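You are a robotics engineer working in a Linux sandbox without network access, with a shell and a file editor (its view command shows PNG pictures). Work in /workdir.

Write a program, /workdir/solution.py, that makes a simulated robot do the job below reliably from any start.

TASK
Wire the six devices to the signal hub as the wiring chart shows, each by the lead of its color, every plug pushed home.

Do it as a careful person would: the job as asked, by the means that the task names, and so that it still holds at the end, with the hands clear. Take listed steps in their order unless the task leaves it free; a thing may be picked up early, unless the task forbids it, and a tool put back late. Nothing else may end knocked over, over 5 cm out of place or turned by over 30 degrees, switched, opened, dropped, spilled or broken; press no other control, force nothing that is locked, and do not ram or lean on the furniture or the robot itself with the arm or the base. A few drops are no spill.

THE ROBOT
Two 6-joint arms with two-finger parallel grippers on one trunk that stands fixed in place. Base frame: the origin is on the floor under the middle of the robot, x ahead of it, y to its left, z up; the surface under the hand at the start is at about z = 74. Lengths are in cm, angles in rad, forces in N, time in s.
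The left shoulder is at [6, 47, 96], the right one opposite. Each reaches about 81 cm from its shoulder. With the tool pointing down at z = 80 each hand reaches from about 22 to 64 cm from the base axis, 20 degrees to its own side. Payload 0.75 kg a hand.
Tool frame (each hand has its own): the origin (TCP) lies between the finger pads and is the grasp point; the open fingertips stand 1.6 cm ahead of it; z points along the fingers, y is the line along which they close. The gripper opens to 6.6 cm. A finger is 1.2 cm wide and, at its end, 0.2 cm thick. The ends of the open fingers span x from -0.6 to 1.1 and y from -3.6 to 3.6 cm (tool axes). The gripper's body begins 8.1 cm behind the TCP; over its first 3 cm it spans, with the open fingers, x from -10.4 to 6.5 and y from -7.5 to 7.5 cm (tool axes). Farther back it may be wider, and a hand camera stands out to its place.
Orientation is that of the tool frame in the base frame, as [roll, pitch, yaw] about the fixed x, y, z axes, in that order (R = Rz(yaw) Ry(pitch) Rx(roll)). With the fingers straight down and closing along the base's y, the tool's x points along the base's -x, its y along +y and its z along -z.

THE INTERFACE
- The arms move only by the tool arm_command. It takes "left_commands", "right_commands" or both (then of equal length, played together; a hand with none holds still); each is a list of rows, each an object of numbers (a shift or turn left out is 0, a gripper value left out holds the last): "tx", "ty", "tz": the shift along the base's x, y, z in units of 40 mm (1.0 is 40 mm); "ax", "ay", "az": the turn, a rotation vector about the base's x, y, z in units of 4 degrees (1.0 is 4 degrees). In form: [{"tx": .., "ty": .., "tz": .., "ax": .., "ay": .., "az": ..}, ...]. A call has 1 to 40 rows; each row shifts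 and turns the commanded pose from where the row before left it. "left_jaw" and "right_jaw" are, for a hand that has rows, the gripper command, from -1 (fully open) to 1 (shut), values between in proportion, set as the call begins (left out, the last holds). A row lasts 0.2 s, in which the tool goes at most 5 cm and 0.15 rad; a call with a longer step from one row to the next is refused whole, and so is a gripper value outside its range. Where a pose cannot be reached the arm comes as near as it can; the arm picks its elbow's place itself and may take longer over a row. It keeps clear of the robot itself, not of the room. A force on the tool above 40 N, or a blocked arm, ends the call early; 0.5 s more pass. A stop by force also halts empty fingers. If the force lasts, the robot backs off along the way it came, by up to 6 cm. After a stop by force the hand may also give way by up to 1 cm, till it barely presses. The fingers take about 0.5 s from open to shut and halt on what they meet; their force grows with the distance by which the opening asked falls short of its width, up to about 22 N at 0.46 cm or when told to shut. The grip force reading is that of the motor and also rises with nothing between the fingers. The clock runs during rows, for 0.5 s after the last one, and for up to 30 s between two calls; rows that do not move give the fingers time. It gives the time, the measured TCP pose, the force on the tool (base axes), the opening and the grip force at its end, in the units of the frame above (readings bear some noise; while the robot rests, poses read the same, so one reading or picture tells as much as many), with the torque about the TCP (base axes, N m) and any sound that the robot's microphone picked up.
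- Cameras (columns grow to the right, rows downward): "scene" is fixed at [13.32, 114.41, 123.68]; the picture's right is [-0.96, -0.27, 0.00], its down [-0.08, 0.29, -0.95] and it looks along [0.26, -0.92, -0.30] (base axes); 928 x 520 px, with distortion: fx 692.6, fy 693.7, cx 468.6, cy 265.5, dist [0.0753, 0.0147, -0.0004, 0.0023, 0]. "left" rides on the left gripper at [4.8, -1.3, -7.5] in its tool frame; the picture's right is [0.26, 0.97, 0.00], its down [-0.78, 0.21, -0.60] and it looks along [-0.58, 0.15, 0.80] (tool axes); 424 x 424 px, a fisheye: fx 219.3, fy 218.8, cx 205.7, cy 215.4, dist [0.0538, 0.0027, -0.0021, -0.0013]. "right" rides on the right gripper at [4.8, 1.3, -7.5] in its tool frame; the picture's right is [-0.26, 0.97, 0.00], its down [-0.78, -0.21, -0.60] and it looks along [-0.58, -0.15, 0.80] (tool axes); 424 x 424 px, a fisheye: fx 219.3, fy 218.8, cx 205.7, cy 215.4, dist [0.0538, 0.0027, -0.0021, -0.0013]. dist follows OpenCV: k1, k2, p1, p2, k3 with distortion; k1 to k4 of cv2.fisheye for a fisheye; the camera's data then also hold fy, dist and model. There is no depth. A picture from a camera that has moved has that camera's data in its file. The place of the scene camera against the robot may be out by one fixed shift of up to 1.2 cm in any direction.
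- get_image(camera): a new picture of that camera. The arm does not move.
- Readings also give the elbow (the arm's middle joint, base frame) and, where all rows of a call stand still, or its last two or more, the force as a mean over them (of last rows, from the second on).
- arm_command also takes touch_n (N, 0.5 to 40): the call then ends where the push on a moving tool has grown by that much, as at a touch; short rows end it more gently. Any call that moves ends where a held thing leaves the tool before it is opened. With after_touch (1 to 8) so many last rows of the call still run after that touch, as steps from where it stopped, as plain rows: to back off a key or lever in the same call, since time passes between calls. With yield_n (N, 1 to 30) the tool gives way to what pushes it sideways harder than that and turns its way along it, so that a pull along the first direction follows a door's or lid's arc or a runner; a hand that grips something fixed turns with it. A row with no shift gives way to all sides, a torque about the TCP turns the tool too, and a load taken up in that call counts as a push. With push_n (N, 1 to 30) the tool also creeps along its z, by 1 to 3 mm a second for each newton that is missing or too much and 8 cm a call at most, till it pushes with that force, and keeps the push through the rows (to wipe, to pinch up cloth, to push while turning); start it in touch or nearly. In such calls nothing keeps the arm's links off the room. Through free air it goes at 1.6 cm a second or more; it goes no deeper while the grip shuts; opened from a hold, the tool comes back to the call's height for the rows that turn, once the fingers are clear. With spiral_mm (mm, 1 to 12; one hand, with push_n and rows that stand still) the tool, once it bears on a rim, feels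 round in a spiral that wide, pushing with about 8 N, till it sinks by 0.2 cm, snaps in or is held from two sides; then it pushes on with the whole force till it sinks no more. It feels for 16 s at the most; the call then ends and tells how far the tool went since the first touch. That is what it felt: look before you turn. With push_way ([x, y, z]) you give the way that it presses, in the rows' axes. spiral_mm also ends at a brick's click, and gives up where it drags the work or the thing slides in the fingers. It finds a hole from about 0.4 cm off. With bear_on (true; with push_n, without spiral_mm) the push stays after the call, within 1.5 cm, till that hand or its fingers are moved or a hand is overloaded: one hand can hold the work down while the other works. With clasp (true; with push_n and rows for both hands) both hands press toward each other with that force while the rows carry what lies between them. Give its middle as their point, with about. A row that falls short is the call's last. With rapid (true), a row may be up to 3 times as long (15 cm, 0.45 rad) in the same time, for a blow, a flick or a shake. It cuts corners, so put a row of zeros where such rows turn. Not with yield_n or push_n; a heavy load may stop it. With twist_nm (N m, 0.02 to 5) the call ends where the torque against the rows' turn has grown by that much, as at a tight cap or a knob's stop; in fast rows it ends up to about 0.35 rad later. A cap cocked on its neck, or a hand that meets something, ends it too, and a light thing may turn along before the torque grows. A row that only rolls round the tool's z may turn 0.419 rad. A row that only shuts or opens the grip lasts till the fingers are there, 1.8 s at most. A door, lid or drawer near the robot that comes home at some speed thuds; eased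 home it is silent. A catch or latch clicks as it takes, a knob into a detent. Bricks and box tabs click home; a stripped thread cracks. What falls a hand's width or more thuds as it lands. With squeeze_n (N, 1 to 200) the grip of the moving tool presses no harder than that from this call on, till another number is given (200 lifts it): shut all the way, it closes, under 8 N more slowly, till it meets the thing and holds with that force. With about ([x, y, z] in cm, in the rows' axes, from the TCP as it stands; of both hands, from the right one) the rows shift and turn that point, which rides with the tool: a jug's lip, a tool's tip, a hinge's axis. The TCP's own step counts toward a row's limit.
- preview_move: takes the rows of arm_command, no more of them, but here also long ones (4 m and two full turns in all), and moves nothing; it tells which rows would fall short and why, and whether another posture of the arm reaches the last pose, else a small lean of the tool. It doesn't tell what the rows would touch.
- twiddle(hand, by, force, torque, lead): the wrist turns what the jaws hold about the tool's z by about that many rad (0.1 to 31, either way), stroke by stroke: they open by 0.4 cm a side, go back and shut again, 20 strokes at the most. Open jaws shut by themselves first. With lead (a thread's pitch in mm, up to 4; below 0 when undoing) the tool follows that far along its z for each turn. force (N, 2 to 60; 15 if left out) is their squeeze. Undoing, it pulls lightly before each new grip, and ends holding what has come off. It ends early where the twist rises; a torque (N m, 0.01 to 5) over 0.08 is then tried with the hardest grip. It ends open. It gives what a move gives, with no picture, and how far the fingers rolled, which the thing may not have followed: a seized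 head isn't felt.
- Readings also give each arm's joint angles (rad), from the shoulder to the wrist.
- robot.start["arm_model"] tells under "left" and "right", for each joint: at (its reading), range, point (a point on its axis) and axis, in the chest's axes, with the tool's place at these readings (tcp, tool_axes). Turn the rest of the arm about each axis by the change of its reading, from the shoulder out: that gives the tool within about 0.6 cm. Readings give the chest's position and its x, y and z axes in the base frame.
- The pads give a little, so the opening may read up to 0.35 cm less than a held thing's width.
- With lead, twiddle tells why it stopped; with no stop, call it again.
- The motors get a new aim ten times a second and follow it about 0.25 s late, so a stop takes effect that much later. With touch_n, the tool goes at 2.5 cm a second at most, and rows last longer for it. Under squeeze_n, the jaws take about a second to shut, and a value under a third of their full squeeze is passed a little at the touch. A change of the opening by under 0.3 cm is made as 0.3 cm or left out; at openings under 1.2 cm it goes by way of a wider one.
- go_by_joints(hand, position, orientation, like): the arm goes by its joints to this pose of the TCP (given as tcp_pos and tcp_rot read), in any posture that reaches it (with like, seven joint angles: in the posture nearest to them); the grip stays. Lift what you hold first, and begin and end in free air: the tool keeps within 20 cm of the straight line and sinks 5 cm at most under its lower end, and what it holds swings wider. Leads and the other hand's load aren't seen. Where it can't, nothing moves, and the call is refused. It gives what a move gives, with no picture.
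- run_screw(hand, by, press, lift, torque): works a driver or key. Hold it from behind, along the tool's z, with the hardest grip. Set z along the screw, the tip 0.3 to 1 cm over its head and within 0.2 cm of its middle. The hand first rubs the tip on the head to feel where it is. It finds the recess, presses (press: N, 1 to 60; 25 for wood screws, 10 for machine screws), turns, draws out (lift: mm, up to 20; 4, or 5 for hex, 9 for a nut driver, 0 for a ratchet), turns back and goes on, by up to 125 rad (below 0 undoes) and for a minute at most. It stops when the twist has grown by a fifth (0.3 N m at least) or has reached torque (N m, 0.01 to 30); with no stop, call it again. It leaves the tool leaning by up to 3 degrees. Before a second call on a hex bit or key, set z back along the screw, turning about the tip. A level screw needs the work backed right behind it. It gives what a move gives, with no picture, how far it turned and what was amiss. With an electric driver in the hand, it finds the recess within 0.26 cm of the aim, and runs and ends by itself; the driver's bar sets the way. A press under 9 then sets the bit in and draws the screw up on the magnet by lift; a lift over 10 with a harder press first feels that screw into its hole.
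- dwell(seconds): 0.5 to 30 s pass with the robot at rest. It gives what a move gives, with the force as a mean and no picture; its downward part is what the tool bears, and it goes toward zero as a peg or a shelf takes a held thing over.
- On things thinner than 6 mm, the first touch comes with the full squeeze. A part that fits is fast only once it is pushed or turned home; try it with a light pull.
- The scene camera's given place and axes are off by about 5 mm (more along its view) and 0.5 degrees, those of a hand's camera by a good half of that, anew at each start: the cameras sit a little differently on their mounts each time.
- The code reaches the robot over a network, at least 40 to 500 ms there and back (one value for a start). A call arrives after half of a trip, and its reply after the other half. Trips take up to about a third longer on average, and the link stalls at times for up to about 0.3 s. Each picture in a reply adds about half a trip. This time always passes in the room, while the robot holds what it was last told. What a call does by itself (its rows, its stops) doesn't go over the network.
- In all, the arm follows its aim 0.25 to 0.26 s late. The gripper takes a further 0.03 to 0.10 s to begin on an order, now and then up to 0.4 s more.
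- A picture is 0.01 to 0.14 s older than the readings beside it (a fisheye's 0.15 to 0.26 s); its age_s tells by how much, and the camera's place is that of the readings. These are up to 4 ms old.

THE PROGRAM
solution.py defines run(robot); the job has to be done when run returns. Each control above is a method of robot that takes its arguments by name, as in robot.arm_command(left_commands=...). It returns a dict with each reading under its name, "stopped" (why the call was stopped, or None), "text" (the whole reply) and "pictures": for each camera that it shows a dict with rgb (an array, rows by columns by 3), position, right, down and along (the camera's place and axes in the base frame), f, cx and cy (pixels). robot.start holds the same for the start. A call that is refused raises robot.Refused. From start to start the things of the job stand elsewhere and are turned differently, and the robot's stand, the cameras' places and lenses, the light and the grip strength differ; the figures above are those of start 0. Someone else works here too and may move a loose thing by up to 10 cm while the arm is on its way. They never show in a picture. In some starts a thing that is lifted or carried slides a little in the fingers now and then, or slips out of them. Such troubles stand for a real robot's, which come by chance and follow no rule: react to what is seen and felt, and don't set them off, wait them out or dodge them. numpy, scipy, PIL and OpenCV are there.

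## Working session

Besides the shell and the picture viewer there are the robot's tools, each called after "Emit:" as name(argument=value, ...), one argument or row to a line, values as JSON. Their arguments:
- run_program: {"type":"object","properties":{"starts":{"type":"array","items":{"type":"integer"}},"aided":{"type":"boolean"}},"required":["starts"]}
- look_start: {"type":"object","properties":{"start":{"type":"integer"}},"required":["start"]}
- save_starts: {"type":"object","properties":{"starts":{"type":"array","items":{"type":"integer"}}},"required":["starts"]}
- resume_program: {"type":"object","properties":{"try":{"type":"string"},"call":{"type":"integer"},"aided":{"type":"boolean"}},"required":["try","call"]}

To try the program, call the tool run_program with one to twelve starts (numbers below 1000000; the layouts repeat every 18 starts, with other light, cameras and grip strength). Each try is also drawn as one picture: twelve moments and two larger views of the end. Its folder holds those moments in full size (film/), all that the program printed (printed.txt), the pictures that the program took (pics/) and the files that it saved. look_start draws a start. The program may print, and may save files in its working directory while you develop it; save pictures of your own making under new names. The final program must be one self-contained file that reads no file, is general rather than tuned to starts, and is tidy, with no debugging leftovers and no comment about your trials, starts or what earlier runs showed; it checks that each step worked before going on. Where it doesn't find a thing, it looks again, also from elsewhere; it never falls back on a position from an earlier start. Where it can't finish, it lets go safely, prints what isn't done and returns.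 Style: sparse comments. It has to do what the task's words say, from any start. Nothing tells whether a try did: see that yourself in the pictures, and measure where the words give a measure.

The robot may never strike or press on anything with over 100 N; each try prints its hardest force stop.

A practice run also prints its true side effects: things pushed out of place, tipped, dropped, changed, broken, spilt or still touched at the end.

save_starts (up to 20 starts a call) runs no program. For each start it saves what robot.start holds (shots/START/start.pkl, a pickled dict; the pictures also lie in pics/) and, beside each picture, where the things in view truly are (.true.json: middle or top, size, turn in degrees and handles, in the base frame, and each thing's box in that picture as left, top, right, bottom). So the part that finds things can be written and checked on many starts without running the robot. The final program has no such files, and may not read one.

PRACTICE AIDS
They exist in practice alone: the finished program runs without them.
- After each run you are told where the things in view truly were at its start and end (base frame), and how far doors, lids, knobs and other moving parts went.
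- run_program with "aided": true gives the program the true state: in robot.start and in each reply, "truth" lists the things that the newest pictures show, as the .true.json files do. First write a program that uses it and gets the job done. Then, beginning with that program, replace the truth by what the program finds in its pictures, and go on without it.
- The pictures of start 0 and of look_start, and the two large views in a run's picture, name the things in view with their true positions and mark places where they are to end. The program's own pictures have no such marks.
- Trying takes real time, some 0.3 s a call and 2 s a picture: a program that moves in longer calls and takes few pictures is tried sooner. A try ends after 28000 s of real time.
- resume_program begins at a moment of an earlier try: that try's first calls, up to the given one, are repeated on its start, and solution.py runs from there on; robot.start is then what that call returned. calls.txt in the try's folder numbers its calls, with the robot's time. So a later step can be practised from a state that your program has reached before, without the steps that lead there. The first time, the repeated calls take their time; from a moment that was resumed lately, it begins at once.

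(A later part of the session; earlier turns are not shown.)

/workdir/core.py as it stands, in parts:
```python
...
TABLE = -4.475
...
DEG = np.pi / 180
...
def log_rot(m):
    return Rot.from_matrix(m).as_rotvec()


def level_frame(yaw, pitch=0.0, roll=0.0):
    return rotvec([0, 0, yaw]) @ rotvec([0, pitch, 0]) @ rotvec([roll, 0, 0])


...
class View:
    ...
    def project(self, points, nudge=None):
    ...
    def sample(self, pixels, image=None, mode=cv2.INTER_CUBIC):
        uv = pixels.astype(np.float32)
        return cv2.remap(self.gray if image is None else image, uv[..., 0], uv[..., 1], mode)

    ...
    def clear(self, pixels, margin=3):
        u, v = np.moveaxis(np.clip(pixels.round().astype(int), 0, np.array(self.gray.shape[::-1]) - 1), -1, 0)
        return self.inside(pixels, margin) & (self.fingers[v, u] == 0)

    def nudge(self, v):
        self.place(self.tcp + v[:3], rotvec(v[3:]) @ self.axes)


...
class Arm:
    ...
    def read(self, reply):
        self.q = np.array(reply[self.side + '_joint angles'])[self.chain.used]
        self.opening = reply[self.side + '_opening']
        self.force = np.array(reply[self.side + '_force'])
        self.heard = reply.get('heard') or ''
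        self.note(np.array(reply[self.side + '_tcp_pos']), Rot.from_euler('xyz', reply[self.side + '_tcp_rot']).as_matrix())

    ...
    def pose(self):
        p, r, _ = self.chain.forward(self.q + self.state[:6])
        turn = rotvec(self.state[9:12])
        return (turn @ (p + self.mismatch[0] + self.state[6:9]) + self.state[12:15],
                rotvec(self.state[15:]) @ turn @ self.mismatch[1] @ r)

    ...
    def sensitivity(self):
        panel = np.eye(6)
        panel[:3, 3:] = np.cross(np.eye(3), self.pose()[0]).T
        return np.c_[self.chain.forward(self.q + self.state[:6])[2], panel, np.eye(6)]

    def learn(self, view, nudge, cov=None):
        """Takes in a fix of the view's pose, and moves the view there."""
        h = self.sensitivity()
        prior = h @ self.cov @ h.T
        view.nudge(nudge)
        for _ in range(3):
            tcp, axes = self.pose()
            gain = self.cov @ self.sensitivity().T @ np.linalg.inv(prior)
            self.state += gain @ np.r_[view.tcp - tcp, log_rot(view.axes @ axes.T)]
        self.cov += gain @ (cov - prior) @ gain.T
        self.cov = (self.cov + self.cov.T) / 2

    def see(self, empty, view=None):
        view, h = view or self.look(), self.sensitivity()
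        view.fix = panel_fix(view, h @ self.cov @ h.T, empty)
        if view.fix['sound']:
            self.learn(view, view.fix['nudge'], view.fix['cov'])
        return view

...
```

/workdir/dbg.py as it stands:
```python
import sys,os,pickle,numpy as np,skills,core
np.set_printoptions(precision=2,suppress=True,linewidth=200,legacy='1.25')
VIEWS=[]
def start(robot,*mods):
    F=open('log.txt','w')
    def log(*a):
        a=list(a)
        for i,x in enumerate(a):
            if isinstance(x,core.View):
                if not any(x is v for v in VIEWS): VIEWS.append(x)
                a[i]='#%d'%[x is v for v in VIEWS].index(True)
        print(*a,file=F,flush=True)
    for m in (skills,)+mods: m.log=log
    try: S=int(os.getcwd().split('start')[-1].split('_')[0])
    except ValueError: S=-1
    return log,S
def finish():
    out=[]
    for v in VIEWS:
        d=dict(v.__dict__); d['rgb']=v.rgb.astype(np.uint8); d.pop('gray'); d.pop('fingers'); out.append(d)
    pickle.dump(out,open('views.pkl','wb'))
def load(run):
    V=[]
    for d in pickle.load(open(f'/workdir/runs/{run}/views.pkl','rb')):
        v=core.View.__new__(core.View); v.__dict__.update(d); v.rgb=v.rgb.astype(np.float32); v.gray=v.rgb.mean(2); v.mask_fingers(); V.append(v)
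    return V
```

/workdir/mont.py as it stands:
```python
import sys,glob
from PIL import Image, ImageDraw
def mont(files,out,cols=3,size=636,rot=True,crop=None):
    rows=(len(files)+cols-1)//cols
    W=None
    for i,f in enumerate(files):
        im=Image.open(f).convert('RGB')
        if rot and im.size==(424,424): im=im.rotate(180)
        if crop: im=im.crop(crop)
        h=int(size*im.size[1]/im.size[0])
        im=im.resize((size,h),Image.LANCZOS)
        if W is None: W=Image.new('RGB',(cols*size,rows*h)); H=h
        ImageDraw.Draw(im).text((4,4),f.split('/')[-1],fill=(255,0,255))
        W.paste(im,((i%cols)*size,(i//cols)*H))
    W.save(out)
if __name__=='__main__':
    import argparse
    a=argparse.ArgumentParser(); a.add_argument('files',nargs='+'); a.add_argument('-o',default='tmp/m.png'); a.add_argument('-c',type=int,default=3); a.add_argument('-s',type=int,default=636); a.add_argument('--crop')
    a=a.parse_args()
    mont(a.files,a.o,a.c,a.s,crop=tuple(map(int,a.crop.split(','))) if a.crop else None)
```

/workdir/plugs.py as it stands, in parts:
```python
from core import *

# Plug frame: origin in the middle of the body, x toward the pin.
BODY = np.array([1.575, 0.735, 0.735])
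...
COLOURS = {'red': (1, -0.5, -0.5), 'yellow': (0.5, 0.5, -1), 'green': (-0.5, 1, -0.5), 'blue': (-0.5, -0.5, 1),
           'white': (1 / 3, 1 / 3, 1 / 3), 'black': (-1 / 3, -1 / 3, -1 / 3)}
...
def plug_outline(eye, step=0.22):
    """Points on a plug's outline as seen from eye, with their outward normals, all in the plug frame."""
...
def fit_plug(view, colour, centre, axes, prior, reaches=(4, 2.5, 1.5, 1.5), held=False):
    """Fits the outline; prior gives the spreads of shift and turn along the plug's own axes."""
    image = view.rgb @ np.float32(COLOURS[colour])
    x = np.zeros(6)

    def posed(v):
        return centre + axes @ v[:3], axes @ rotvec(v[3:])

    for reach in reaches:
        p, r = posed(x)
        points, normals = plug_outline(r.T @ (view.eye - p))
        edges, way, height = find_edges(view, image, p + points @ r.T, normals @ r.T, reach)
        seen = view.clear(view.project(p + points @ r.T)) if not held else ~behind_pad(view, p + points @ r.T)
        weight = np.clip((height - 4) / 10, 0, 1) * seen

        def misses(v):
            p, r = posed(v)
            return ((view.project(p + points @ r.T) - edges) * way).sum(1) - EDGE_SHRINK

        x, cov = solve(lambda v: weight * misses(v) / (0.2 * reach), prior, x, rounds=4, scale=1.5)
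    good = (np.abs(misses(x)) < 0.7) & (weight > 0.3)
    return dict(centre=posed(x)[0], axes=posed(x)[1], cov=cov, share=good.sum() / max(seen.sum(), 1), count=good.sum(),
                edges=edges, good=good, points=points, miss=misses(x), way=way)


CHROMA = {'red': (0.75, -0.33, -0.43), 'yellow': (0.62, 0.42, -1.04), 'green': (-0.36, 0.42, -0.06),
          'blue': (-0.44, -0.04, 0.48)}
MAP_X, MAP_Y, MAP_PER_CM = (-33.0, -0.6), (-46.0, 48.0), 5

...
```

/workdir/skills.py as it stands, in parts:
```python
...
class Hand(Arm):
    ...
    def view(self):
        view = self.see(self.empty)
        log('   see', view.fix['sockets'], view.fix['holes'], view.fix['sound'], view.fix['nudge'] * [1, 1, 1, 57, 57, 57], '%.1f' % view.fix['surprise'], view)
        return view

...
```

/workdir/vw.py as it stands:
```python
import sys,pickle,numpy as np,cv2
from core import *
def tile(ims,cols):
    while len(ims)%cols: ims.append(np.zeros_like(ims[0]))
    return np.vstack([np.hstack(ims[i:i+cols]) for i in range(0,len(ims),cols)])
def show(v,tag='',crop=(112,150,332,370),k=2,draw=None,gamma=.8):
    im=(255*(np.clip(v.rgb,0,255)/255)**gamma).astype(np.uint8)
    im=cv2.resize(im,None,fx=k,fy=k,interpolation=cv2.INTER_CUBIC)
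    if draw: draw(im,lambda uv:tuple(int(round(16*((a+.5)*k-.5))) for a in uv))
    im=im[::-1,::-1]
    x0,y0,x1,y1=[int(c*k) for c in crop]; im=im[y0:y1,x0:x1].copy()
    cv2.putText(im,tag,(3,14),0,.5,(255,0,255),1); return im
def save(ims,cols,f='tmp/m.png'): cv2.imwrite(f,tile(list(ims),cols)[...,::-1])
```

```bash
cd /workdir; python3 - <<'E'
s=open('/workdir/core.py').read()
a=s.index("    def learn(self"); b=s.index("    def see(self")
s=s[:a]+'''    def learn(self, view, nudge, cov):
        """Takes in a fix of the view's pose, and moves the view there."""
        h = self.sensitivity()
        prior = h @ self.cov @ h.T
        gain = self.cov @ h.T @ np.linalg.inv(prior)
        view.nudge(nudge)
        for _ in range(4):
            tcp, axes = self.pose()
            self.state += gain @ np.r_[view.tcp - tcp, log_rot(view.axes @ axes.T)]
        rest = np.eye(18) - gain @ h
        self.cov = rest @ self.cov @ rest.T + gain @ cov @ gain.T

'''+s[b:]
open('/workdir/core.py','w').write(s)
E
```

```text
(no output)
```

Emit:
run_program(
  starts=[0],
)

```text
start 0: the program ran to its end; ended at 119 s after 67 calls; force stops 0; side effects: none; picture: runs/011_start0/film.png
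truly, at the start (base frame, cm): yellow lead middle [27.2, -10.6, 74.4]; yellow plug middle [38.4, -4.9, 74.7], turned -86.0 degrees; yellow plug middle [39.9, -13.1, 74.7], turned -81.0 degrees; black lead middle [31.7, -27.6, 74.3]; black plug middle [41.6, -19.6, 74.7], turned -70.0 degrees; black plug middle [44.4, -27.1, 74.7], turned -70.0 degrees; red lead middle [33.2, 19.4, 74.3]; red plug middle [45.7, 17.6, 74.7], turned -117.0 degrees; red plug middle [42.1, 10.4, 74.7], turned -117.0 degrees; white lead middle [33.8, -3.9, 74.3]; white plug middle [46.4, -1.5, 74.7], turned -97.0 degrees; white plug middle [45.0, -9.4, 74.7], turned -92.0 degrees; blue lead middle [35.6, 33.9, 74.3]; blue plug middle [48.3, 34.1, 74.7], turned -108.0 degrees; blue plug middle [45.8, 26.4, 74.7], turned -108.0 degrees; green lead middle [34.6, -37.2, 74.3]
truly, at the end (base frame, cm): yellow lead middle [27.3, -10.7, 74.4]; yellow plug middle [38.7, -5.5, 74.8], turned -84.0 degrees; yellow plug middle [39.9, -13.1, 74.7], turned -81.0 degrees; black lead middle [31.7, -27.6, 74.3]; black plug middle [41.6, -19.6, 74.7], turned -70.0 degrees; black plug middle [44.4, -27.1, 74.7], turned -70.0 degrees; red lead middle [33.2, 19.4, 74.3]; red plug middle [45.7, 17.6, 74.7], turned -117.0 degrees; red plug middle [42.1, 10.4, 74.7], turned -117.0 degrees; white lead middle [33.8, -3.9, 74.3]; white plug middle [46.4, -1.4, 74.7], turned -98.0 degrees; white plug middle [45.0, -9.4, 74.7], turned -93.0 degrees; blue lead middle [22.6, 0.1, 74.4]; blue plug middle [34.6, -2.7, 74.9], turned -108.0 degrees; blue plug middle [33.8, -0.1, 75.0], turned -81.0 degrees; green lead middle [34.6, -37.2, 74.3]
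```

```bash
cd /workdir; cut -c1-190 runs/011_start0/log.txt | head -90
```

```text
   go left [-13.  10.  11.] miss 0.75 [-1.04  0.82  1.79] [-0. -2.  4.]  
panel [ 0.2   0.34  0.4  -7.19 -0.27 -0.64] [-2.53  1.99 -0.26  0.   -0.   -0.04] #0
   go left [-17.  21.  15.] miss 0.58 [0.05 1.19 0.87] [-1. -1. -4.]  
   go right [-13. -10.  11.] miss 1.06 [-1.07  0.72  1.72] [-1. -1.  3.]  
panel [-0.03 -0.1   0.    3.05  0.8  -1.57] [ 1.27  2.7  -0.07 -0.    0.   -0.03] #1
   go right [-17. -21.  15.] miss 0.54 [-0.11  1.08  0.73] [ 6.  6. -1.]  
   see [0, 1, 2] 0 True [ 0.22 -0.25  0.37 -1.74 -1.   -0.61] 2.5 #2
   see [9, 10, 11] 0 True [-0.02 -0.12  0.   -0.64  0.12 -0.11] 0.9 #3
SURVEY blu(-6,30,-16) red(-6,21,-25) red(-9,14,-27) whi(-5,2,-6) yel(-13,0,4) whi(-7,-5,-1) yel(-12,-8,10) bla(-10,-15,20) bla(-7,-23,20) gre(-5,-27,5)
==== left blue -1 (-17, 0)
   go left [-6.72 30.64  7.  ] miss 0.82 [-1.9   0.17  2.22] [-3.  0.  3.]  
   go left [-6.72 30.64  3.29] miss 0.60 [-2.38  0.27  2.71] [ 1. -1.  4.]  
   see [2, 3] 24 True [ 0.33 -0.15  0.28 -0.35  0.03  0.24] 1.8 #4
   spot [(array([-6.28, 30.44, -3.75]), -18, 1.0, 1.0)]
   go left [-6.8  30.61 -0.1 ] miss 0.37 [-2.58  0.36  2.91] [-0. -1.  4.]  
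   see [] 17 True [-0.01  0.02  0.06  0.05 -0.02  0.09] 0.8 #5
   spot [(array([-6.28, 30.43, -3.76]), -18, 1.0, 1.0)]
   go left [-6.8  30.6  -2.59] miss 1.20 [ 0.53 -0.39 -0.19] [0. 1. 3.]  
   go left [-6.8  30.6  -2.59] miss 0.37 [ 0.49 -0.4  -0.16] [ 1. -2.  1.]  
   shut 1.41 [-0.25  0.   -0.04]
   go left [-7.04 30.6   4.5 ] miss 0.35 [ 0.83 -0.21 -0.52] [ 4. -2. -5.]  
   go left [-17.79   0.     4.5 ] miss 0.99 [ 2.34 -1.03 -1.37] [-2. 10.  2.]  
   go left [-17.79   0.    -1.13] miss 0.60 [ 2.32 -0.94 -1.28] [-0.  1.  3.]  
   see [5] 10 True [ 0.03  0.08 -0.    0.25  0.03  0.26] 1.0 #6
   go left [-17.56  -0.    -2.4 ] miss 1.56 [ 2.38 -0.94 -1.34] [-6. 12. 14.]  
   go left [-17.56  -0.    -2.4 ] miss 1.02 [ 2.38 -0.91 -1.34] [-1. -2. 14.]  
   go left [-19.1   -0.11   1.62] miss 1.65 [ 2.44 -0.96 -1.37] [ 3. -8. -5.]  
   go left [-19.47   0.34   7.  ] miss 0.43 [ 2.49 -1.06 -1.49] [-1. -0. -6.]  
   go left [-17.  21.  15.] miss 0.78 [0.05 1.2  0.88] [-5.  6. -1.]  
   see [0, 1, 2] 0 True [ 0.06 -0.01  0.02  0.05 -0.16 -0.04] 0.7 #7
   see [9, 10, 11] 0 True [ 0.01  0.01  0.02 -0.02  0.02 -0.02] 0.7 #8
SURVEY blu(-9,27,39) red(-6,21,-25) red(-9,14,-27) whi(-5,2,-6) bla(-16,1,-37) blu(-16,0,-37) yel(-13,-1,6) whi(-7,-5,-1) yel(-12,-8,10) bla(-10,-15,20) bla(-7,-23,20) gre(-5,-27,5)
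==== right blue -1 10
   go right [-17.06   0.37   7.  ] miss 1.21 [-0.78  1.52  2.05] [ -3. -12.   1.]  
   go right [-17.06   0.37   3.69] miss 0.23 [-0.77  1.45  2.12] [-0.  2.  3.]  
   see [3, 4, 9, 5] 17 True [ 0.09  0.03  0.06 -0.24 -0.05  0.11] 0.8 #9
   spot [(array([-16.62,   0.16,  -3.13]), -39, 0.77, 1.0)]
   go right [-17.05   0.5    0.52] miss 0.16 [-0.77  1.42  2.15] [ -4. -10.   3.]  
   see [3, 9, 10] 10 True [ 0.   -0.    0.02 -0.08  0.07 -0.01] 0.5 #10
   spot []
FAILED Failed('the plug is not where it was')
   go right [-18.2    1.53   4.58] miss 0.32 [-0.75  1.51  2.11] [ 1.  4. -5.]  
   go right [-18.13   1.75   7.  ] miss 0.16 [-0.75  1.55  2.08] [ 0. -1. -4.]  
   go right [-17. -21.  15.] miss 0.92 [-0.08  1.1   0.73] [ 5.  6. -0.]  
   see [0, 1, 2] 0 True [ 0.01 -0.   -0.    0.01 -0.02 -0.01] 0.8 #11
   see [9, 10, 11] 0 True [-0.02 -0.01  0.03 -0.11 -0.03 -0.02] 0.4 #12
SURVEY blu(-9,27,39) red(-6,21,-25) red(-9,14,-26) whi(-5,2,-7) bla(-16,1,-36) blu(-16,0,-37) yel(-13,-1,5) whi(-7,-5,-1) yel(-12,-8,10) bla(-10,-15,20) bla(-7,-23,20) gre(-5,-27,5)
==== left blue 0 (-17, 0)
   go left [-9.97 27.59  7.  ] miss 0.70 [-0.82  1.09  2.16] [ 0. -1.  3.]  
   go left [-9.97 27.59  3.34] miss 0.42 [-0.85  1.04  2.24] [-4.  5.  4.]  
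   see [1] 14 True [-0.   -0.09  0.1   0.32 -0.05 -0.04] 1.5 #13
   spot [(array([-9.54, 28.05, -3.84]), 40, 0.96, 1.0)]
   go left [-9.97 27.69 -0.19] miss 0.46 [-0.89  0.98  2.34] [ 1. -2.  2.]  
   see [] 7 True [ 0.03 -0.02  0.02  0.03 -0.02 -0.04] 0.5 #14
   spot [(array([-9.6 , 27.96, -3.77]), 40, 0.98, 0.99)]
   go left [-10.02  27.61  -2.59] miss 0.27 [-0.92  0.96  2.39] [-4.  4.  5.]  
   shut 1.41 [-0.   -0.3   0.12]
   go left [-10.03  27.31   4.5 ] miss 0.34 [-0.82  1.06  2.22] [ 3. -4. -6.]  
   go left [-17.74   0.     4.5 ] miss 0.78 [-0.77  1.04  1.77] [-3. 11.  2.]  
   go left [-17.74   0.    -0.97] miss 0.95 [-0.83  0.98  1.87] [0. 1. 5.]  
   see [5] 10 True [ 0.    0.09 -0.03  0.19  0.08  0.23] 1.2 #15
   go left [-17.49  -0.03  -2.4 ] miss 1.65 [-0.83  1.    1.88] [-4.  7. 15.]  
   go left [-17.49  -0.03  -2.4 ] miss 1.73 [-0.83  1.    1.88] [-5.  7. 21.]  
   go left [-17.49  -0.03  -2.4 ] miss 1.72 [-0.84  0.99  1.88] [-2. -2. 27.]  
   go left [-18.93  -1.07   2.77] miss 5.62 [-0.76  1.04  1.84] [ 3. -7. -5.]  
   go left [-18.93  -1.07   2.77] miss 0.46 [-0.81  1.03  1.83] [ 2. -3. -6.]  
   go left [-18.85  -1.4    7.  ] miss 0.12 [-0.77  1.07  1.77] [-0. -0. -5.]  
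   go left [-17.  21.  15.] miss 0.93 [0.05 1.21 0.88] [ 4. -5. -1.]  
   see [0, 1, 2] 0 True [ 0.06 -0.01  0.01 -0.07 -0.15 -0.09] 0.8 #16
   see [9, 10, 11] 0 True [ 0.    0.   -0.   -0.01  0.02 -0.01] 0.5 #17
SURVEY red(-6,21,-25) red(-9,14,-26) whi(-5,2,-8) yel(-13,-1,5) whi(-7,-5,-2) yel(-12,-8,10) bla(-10,-15,20) bla(-7,-23,20) gre(-5,-27,5)
==== right blue 0 8
   see [0, 1, 2] 0 True [ 0.   -0.   -0.    0.01  0.    0.  ] 0.1 #18
   see [9, 10, 11] 0 True [ 0.    0.   -0.   -0.01  0.01 -0.  ] 0.4 #19
SURVEY red(-6,21,-25) red(-9,14,-26) whi(-5,2,-8) yel(-13,-1,5) whi(-7,-5,-2) yel(-12,-8,10) bla(-10,-15,20) bla(-7,-23,20) gre(-5,-27,5)
```

```bash
cd /workdir; ls runs/011_start0/pics; cat > top.py <<'E'
import sys,dbg,cv2,numpy as np
from skills import *
from vw import *
def topmap(vs,k=7,x=(-35,3),y=(-46,48),h=.5):
    X,Y=np.meshgrid(np.arange(x[1],x[0],-1/k),np.arange(y[1],y[0],-1/k),indexing='ij'); G=np.stack([X,Y,X*0+TABLE+h],-1)
    im=np.zeros(X.shape+(3,),np.float32); best=np.full(X.shape,1e9)
    for v in vs:
        uv=v.project(G); d=np.where(v.clear(uv),np.linalg.norm(G-v.eye,axis=-1),1e9); m=d<best
        im[m]=v.sample(uv,v.rgb)[m]; best=np.minimum(best,d)
    im=(255*(np.clip(im,0,255)/255)**.8).astype(np.uint8)
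    tr=lambda p:(int((y[1]-p[1])*k),int((x[1]-p[0])*k))
    for v in vs:
        for p in getattr(v,'plugs',[]): cv2.line(im,tr(p['centre']),tr(p['centre']+2.5*p['axes'][:,0]),(255,0,255),1)
    return im
if __name__=='__main__':
    ims=[]
    for run in sys.argv[1].split(','):
        V=[(i,v) for i,v in enumerate(dbg.load(run)) if getattr(v,'survey',0)]
        G=[V[i:i+2] for i in range(0,len(V),2)]
        for n,g in enumerate(G):
            if len(sys.argv)>2 and str(n) not in sys.argv[2].split(',') and str(n-len(G)) not in sys.argv[2].split(','): continue
            im=topmap([v for _,v in g]); cv2.putText(im,f'{run} s{n} #{g[0][0]}',(3,14),0,.5,(255,0,255),1); ims.append(im)
    save(ims,2)
E
rm -f tmp/m.png; python3 top.py 011_start0 0,1,3; python3 mont.py -o tmp/n.png -c 2 -s 800 $(ls runs/011_start0/pics/*scene.png | sed -n '3p;5p') --crop 300,180,760,480
```

```text
000_left.json
000_left.png
000_right.json
000_right.png
000_scene.json
000_scene.png
002_left.json
002_left.png
006_right.json
006_right.png
009_left.json
009_left.png
010_right.json
010_right.png
011_scene.json
011_scene.png
015_left.json
015_left.png
017_left.json
017_left.png
027_left.json
027_left.png
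036_left.json
036_left.png
037_right.json
037_right.png
038_scene.json
038_scene.png
042_right.json
042_right.png
044_right.json
044_right.png
051_left.json
051_left.png
052_right.json
052_right.png
053_scene.json
053_scene.png
057_left.json
057_left.png
059_left.json
059_left.png
067_left.json
067_left.png
078_left.json
078_left.png
079_right.json
079_right.png
081_scene.json
081_scene.png
082_left.json
082_left.png
083_right.json
083_right.png
084_scene.json
084_scene.png
```

View /workdir/tmp/m.png

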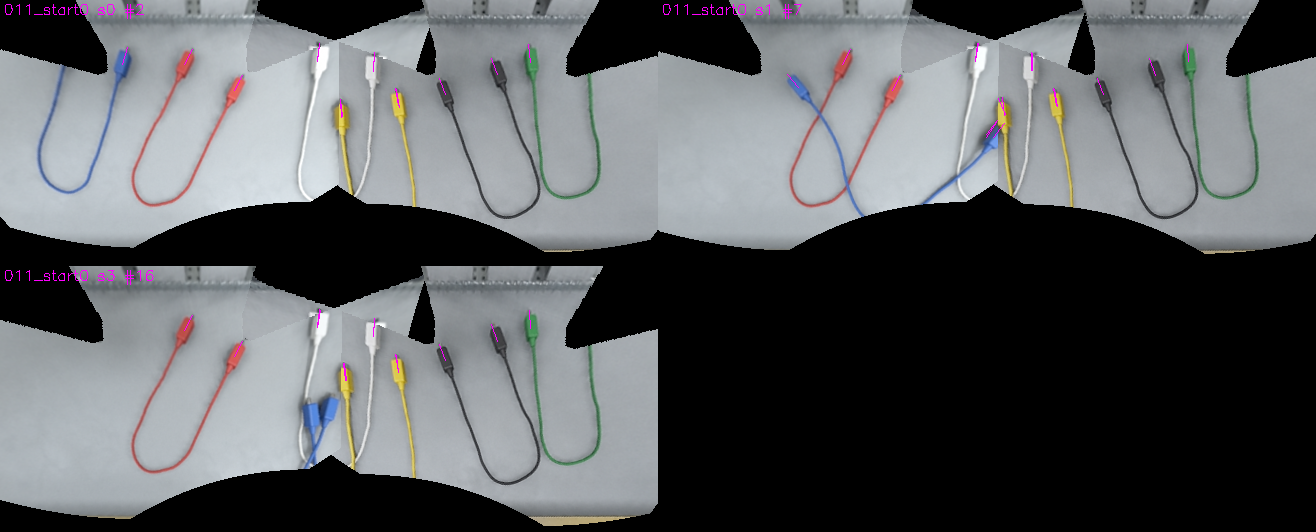

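View /workdir/tmp/n.png

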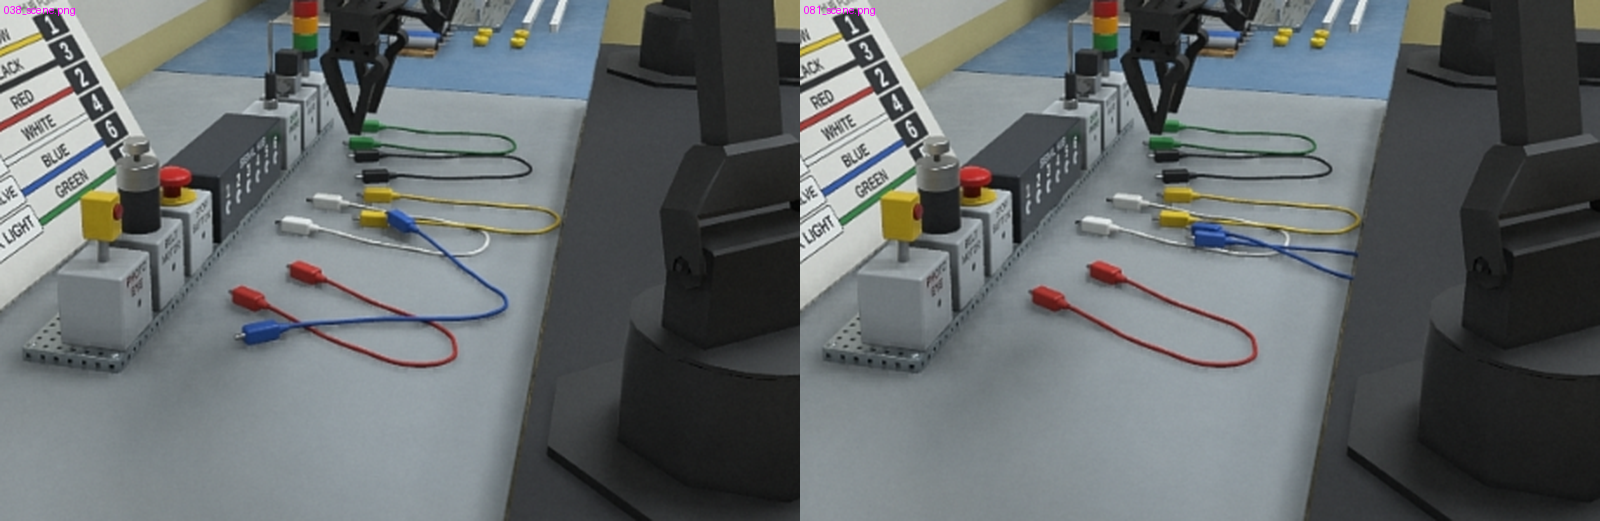

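```bash
cd /workdir; python3 - <<'E'
s=open('/workdir/plugs.py').read()
a=s.index("MAP_X, MAP_Y")
s=s[:a]+'''MAP_PER_CM = 5
MAP = np.stack(np.meshgrid(np.arange(-34, -0.5, 1 / MAP_PER_CM), np.arange(-48, 50, 1 / MAP_PER_CM), [TABLE + 0.8],
                           indexing='ij'), -1)[:, :, 0]
LYING = TABLE + BODY[2]
FLAT, ANY_LIE = [0.4, 0.4, 0.08, 0.02, 0.03, 0.15], [0.4, 0.4, 0.4, 0.25, 0.2, 0.15]


def heading(axes):
    return np.arctan2(axes[1, 0], axes[0, 0])


def on_map(layer, points):
    cells = (np.asarray(points)[..., :2] - MAP[0, 0, :2]) * MAP_PER_CM
    return ndimage.map_coordinates(layer, np.moveaxis(cells, -1, 0), order=1, mode='nearest')


def colour_maps(view):
    """How much each spot of the table looks like each lead's colour, judged against the bare table round it."""
    pixels = view.project(MAP)
    seen = view.clear(pixels) & (np.linalg.norm(MAP - view.eye, axis=-1) < 2.6 * (view.eye[2] - TABLE) + 4)
    image = np.log(np.maximum(view.sample(pixels, view.rgb), 0) + 8)
    view.table = np.median(image[seen], 0) if seen.any() else np.zeros(3)
    image = image - view.table
    light = image.mean(2)
    chroma = image - light[..., None]
    grey = np.clip(2 - np.linalg.norm(chroma, axis=2) / 0.14, 0, 1)
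    weight = (seen * (grey > 0.9)).astype(np.float32)
    for spread in (0.6, 0.25, 0.1):
        ground = (cv2.GaussianBlur(light * weight, (0, 0), 1.8 * MAP_PER_CM)
                  / (cv2.GaussianBlur(weight, (0, 0), 1.8 * MAP_PER_CM) + 1e-4))
        weight = (seen * (grey > 0.9) / (1 + ((light - ground) / spread) ** 4)).astype(np.float32)
    maps = {'white': np.clip((light - ground) / 0.15, 0, 1) * grey, 'black': np.clip((ground - light) / 0.6, 0, 1) * grey}
    for colour, way in CHROMA.items():
        share = chroma @ np.float32(way) / np.dot(way, way)
        cosine = share * np.linalg.norm(way) / (np.linalg.norm(chroma, axis=2) + 1e-6)
        maps[colour] = np.clip(share / 0.55, 0, 1) * np.clip((cosine - 0.78) / 0.1, 0, 1)
    return {c: (m * seen).astype(np.float32) for c, m in maps.items()}, seen


def seek_plug(view, colour, layer, spot):
    """The best lying pose near a spot, by the strength of the outline and the cord behind it."""
    image = cv2.GaussianBlur(view.rgb @ np.float32(COLOURS[colour]), (0, 0), 0.8)
    shifts = np.array([[a, b, 0] for a in np.arange(-1.2, 1.3, 0.2) for b in np.arange(-0.6, 0.7, 0.15)])
    tail = np.array([[[a, b, 0] for a in (2.6, 3.1, 3.6, 4.1)] for b in (-0.3, 0, 0.3)])
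    best = []
    for yaw in np.arange(-180, 180, 10) * DEG:
        axes = level_frame(yaw)
        points, normals = plug_outline(axes.T @ (view.eye - spot), 0.35)
        points = spot + (points[None] + shifts[:, None]) @ axes.T
        inner, outer = (view.sample(view.project(points + s * normals @ axes.T), image, cv2.INTER_LINEAR)
                        for s in (-0.17, 0.17))
        score = np.tanh((inner - outer) / 15).mean(1)
        centre = spot + axes @ shifts[score.argmax()]
        behind, ahead = (on_map(layer, centre + s * tail @ axes.T).max(0).mean() for s in (-1, 1))
        best.append((score.max() + 0.2 * (behind - ahead), score.max(), yaw, centre))
    return max(best, key=lambda b: b[0])[1:]


def find_plugs(view, colours=COLOURS, near=None, radius=4.0):
    """Plugs lying on the table in this view, the clearest first."""
    view.maps, view.seen = colour_maps(view)
    disc = cv2.getStructuringElement(cv2.MORPH_ELLIPSE, (7, 7)).astype(np.float32)
    middle = np.array([[a, b, 0] for a in np.linspace(-1.1, 1.1, 5) for b in (-0.3, 0, 0.3)])
    found = []
    for colour in colours:
        layer = view.maps[colour]
        solid = cv2.filter2D(layer, -1, disc / disc.sum())
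        if near is not None:
            solid *= np.linalg.norm((MAP - near)[..., :2], axis=-1) < radius
        peaks = cv2.GaussianBlur(solid, (0, 0), 3) * (solid > 0.62)
        for _ in range(8):
            if peaks.max() <= 0:
                break
            spot = np.r_[MAP.reshape(-1, 3)[peaks.argmax(), :2], LYING]
            peaks[np.linalg.norm((MAP - spot)[..., :2], axis=-1) < 1.3] = 0
            score, yaw, centre = seek_plug(view, colour, layer, spot)
            if score < 0.45:
                continue
            fits = [fit_plug(view, colour, centre, level_frame(yaw), prior, (3, 2, 1.5, 1.5)) for prior in (FLAT, ANY_LIE)]
            fit = fits[int(fits[1]['share'] > fits[0]['share'] + 0.12)]
            fill = on_map(layer, fit['centre'] + middle @ fit['axes'].T).mean()
            fit.update(colour=colour, score=score, fill=fill, worth=fit['share'] * min(score, 0.9) / 0.9 * min(fill, 0.8) / 0.8,
                       range=np.linalg.norm(centre - view.eye))
            found.append(fit)
            if fit['worth'] > 0.5:
                peaks[(np.abs((MAP - fit['centre']) @ fit['axes'])[..., :2] < BODY[:2] + [1.2, 0.3]).all(-1)] = 0
    return distinct(found)


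def distinct(plugs):
    kept = []
    for plug in sorted(plugs, key=lambda p: p['range'] / 200 - p['worth']):
        gaps = [np.abs((plug['centre'] - k['centre']) @ k['axes'])[:2] for k in kept]
        if all((gap > [2.2, 1.1]).any() for gap in gaps):
            kept.append(plug)
    return kept
'''
s=s.replace("from core import *\n","from core import *\nfrom scipy import ndimage\n")
s=s.replace("share=good.sum() / max(seen.sum(), 1), count=good.sum(),","share=good.sum() / max(seen.sum(), 0.6 * len(seen)),")
open('/workdir/plugs.py','w').write(s)
E
cat > t1.py <<'E'
import dbg,time,sys
from plugs import *
V=dbg.load(sys.argv[1])
for i in map(int,sys.argv[2].split(',')):
    t=time.time(); P=find_plugs(V[i]); print(i,'%.2fs'%(time.time()-t),' '.join('%s(%.0f,%.0f,%.1f,%d|%.2f %.2f %.2f)'%(p['colour'][:3],*p['centre']-[0,0,LYING],heading(p['axes'])/DEG,p['share'],p['score'],p['fill']) for p in P))
E
python3 t1.py 011_start0 2,3,7,8,9,10,16,17
```

```text
2 0.67s red(-6,22,-0.1,-25|1.00 1.00 1.00) blu(-6,30,-0.1,-16|1.00 0.98 1.00) red(-10,14,-0.0,-27|0.98 1.00 1.00) yel(-14,-1,0.0,3|1.00 0.95 1.00) whi(-6,3,0.1,-6|1.00 0.99 0.99) whi(-7,-5,0.1,-1|1.00 0.99 0.95) yel(-12,-9,-0.0,6|1.00 1.00 0.98)
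3 0.44s bla(-11,-16,0.1,20|1.00 1.00 0.98) bla(-8,-23,0.1,20|1.00 0.99 0.99) gre(-6,-28,-0.3,5|1.00 0.94 1.00) yel(-14,-1,0.0,4|1.00 1.00 1.00) yel(-12,-9,-0.1,10|0.98 1.00 1.00) whi(-6,3,-0.0,-5|1.00 0.95 0.99) whi(-7,-5,-0.0,-1|0.86 0.92 1.00)
7 0.94s red(-10,14,0.0,-27|1.00 1.00 1.00) red(-6,22,-0.1,-25|1.00 1.00 1.00) blu(-10,28,-0.0,39|0.98 0.99 1.00) whi(-6,3,0.0,-6|1.00 0.99 0.99) whi(-7,-5,0.0,-2|0.98 0.98 0.97) blu(-17,-0,0.2,-37|0.92 0.99 1.00) yel(-14,-1,0.0,-177|0.65 0.83 0.82) bla(-16,1,0.2,-36|0.78 0.88 0.56) yel(-12,-9,0.0,7|0.70 0.87 0.29)
8 0.84s bla(-11,-16,0.1,20|1.00 1.00 0.98) bla(-8,-23,0.1,20|1.00 0.99 0.99) yel(-13,-1,0.1,5|1.00 1.00 1.00) yel(-12,-9,-0.1,10|0.98 1.00 1.00) whi(-6,3,-0.0,-6|1.00 0.96 0.99) whi(-7,-5,-0.0,-1|0.96 0.94 1.00) blu(-17,1,0.0,-33|0.92 0.91 1.00) gre(-6,-28,-0.1,5|0.90 0.93 1.00) yel(-17,-1,0.0,164|0.26 0.69 0.19)
9 1.48s blu(-17,0,0.9,-37|0.96 0.94 1.00) yel(-12,-9,0.1,9|0.98 0.98 1.00) whi(-6,3,0.1,-7|0.95 1.00 1.00) bla(-11,-16,0.1,21|1.00 0.85 1.00) whi(-7,-5,0.1,-3|0.93 0.93 0.63) yel(-13,-2,0.1,6|0.71 0.76 0.59) whi(-11,-19,-0.0,0|0.42 0.76 0.81) whi(-5,-6,-0.0,8|0.32 0.60 0.85) bla(-18,-18,0.0,11|0.30 0.47 0.30) bla(-23,-20,0.0,9|0.26 0.47 0.19)
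10 1.15s whi(-6,3,0.1,-7|0.91 0.99 0.97) yel(-12,-2,0.0,135|0.65 0.88 1.00) blu(-16,-1,0.3,-37|0.60 0.90 1.00) bla(-2,7,0.2,104|0.67 0.69 0.52) whi(-17,-5,-0.0,-168|0.43 0.70 0.51) whi(-19,-0,-0.0,1|0.38 0.54 0.38) whi(-7,-6,-0.0,-12|0.78 0.76 0.20) bla(-3,10,0.1,111|0.28 0.68 0.31) bla(-9,-4,-0.0,-1|0.25 0.48 0.24) yel(-16,-8,-0.1,22|0.21 0.50 0.08)
16 1.05s red(-10,14,-0.0,-26|1.00 1.00 1.00) red(-6,22,-0.1,-25|1.00 1.00 1.00) blu(-18,4,0.1,6|1.00 0.98 1.00) yel(-13,-1,0.0,5|1.00 0.91 1.00) whi(-6,3,0.1,-8|1.00 1.00 0.99) whi(-7,-5,-0.0,-2|1.00 0.98 0.97) blu(-18,1,-0.1,-16|0.78 0.80 1.00) yel(-12,-9,0.0,8|0.73 0.87 0.31) blu(-22,3,-0.0,-172|0.42 0.68 0.52) blu(-24,3,0.0,173|0.20 0.68 0.66)
17 0.90s bla(-11,-16,0.1,20|1.00 1.00 0.97) bla(-8,-23,0.1,20|1.00 0.99 0.98) yel(-13,-1,0.1,5|1.00 1.00 1.00) whi(-7,-5,-0.0,-2|1.00 0.94 1.00) blu(-17,1,0.0,-22|1.00 0.99 1.00) whi(-6,3,-0.0,-7|1.00 0.98 1.00) yel(-12,-9,-0.1,10|0.90 1.00 1.00) gre(-6,-28,-0.1,5|0.90 0.93 1.00) blu(-18,5,-0.2,12|0.92 0.82 1.00) blu(-21,3,0.3,156|0.51 0.52 0.87)
```

```bash
cd /workdir; cat > sv.py <<'E'
import dbg,sys
from plugs import *
from vw import *
def drawfit(v):
    def d(im,tr):
        for f in getattr(v,'plugs',[]):
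            for p,g in zip(v.project(f['centre']+f['points']@f['axes'].T),f['good']):
                cv2.circle(im,tr(p),12,(0,255,255) if g else (255,0,255),-1,shift=4)
    return d
if __name__=='__main__':
    ims=[]; full=len(sys.argv)>2 and 'f' in sys.argv[2]
    for part in sys.argv[1].split(';'):
        run,idx=part.split(':'); V=dbg.load(run)
        for i in map(int,idx.split(',')):
            ims.append(show(V[i],f'{run[4:]} #{i}',(0,0,424,424) if full else (102,170,342,410),1 if full else 1.7,drawfit(V[i])))
    save(ims,min(len(ims),4))
E
rm -f tmp/m.png; python3 sv.py 011_start0:4,5,6,9,10,13,14,15
```

```text
(no output)
```

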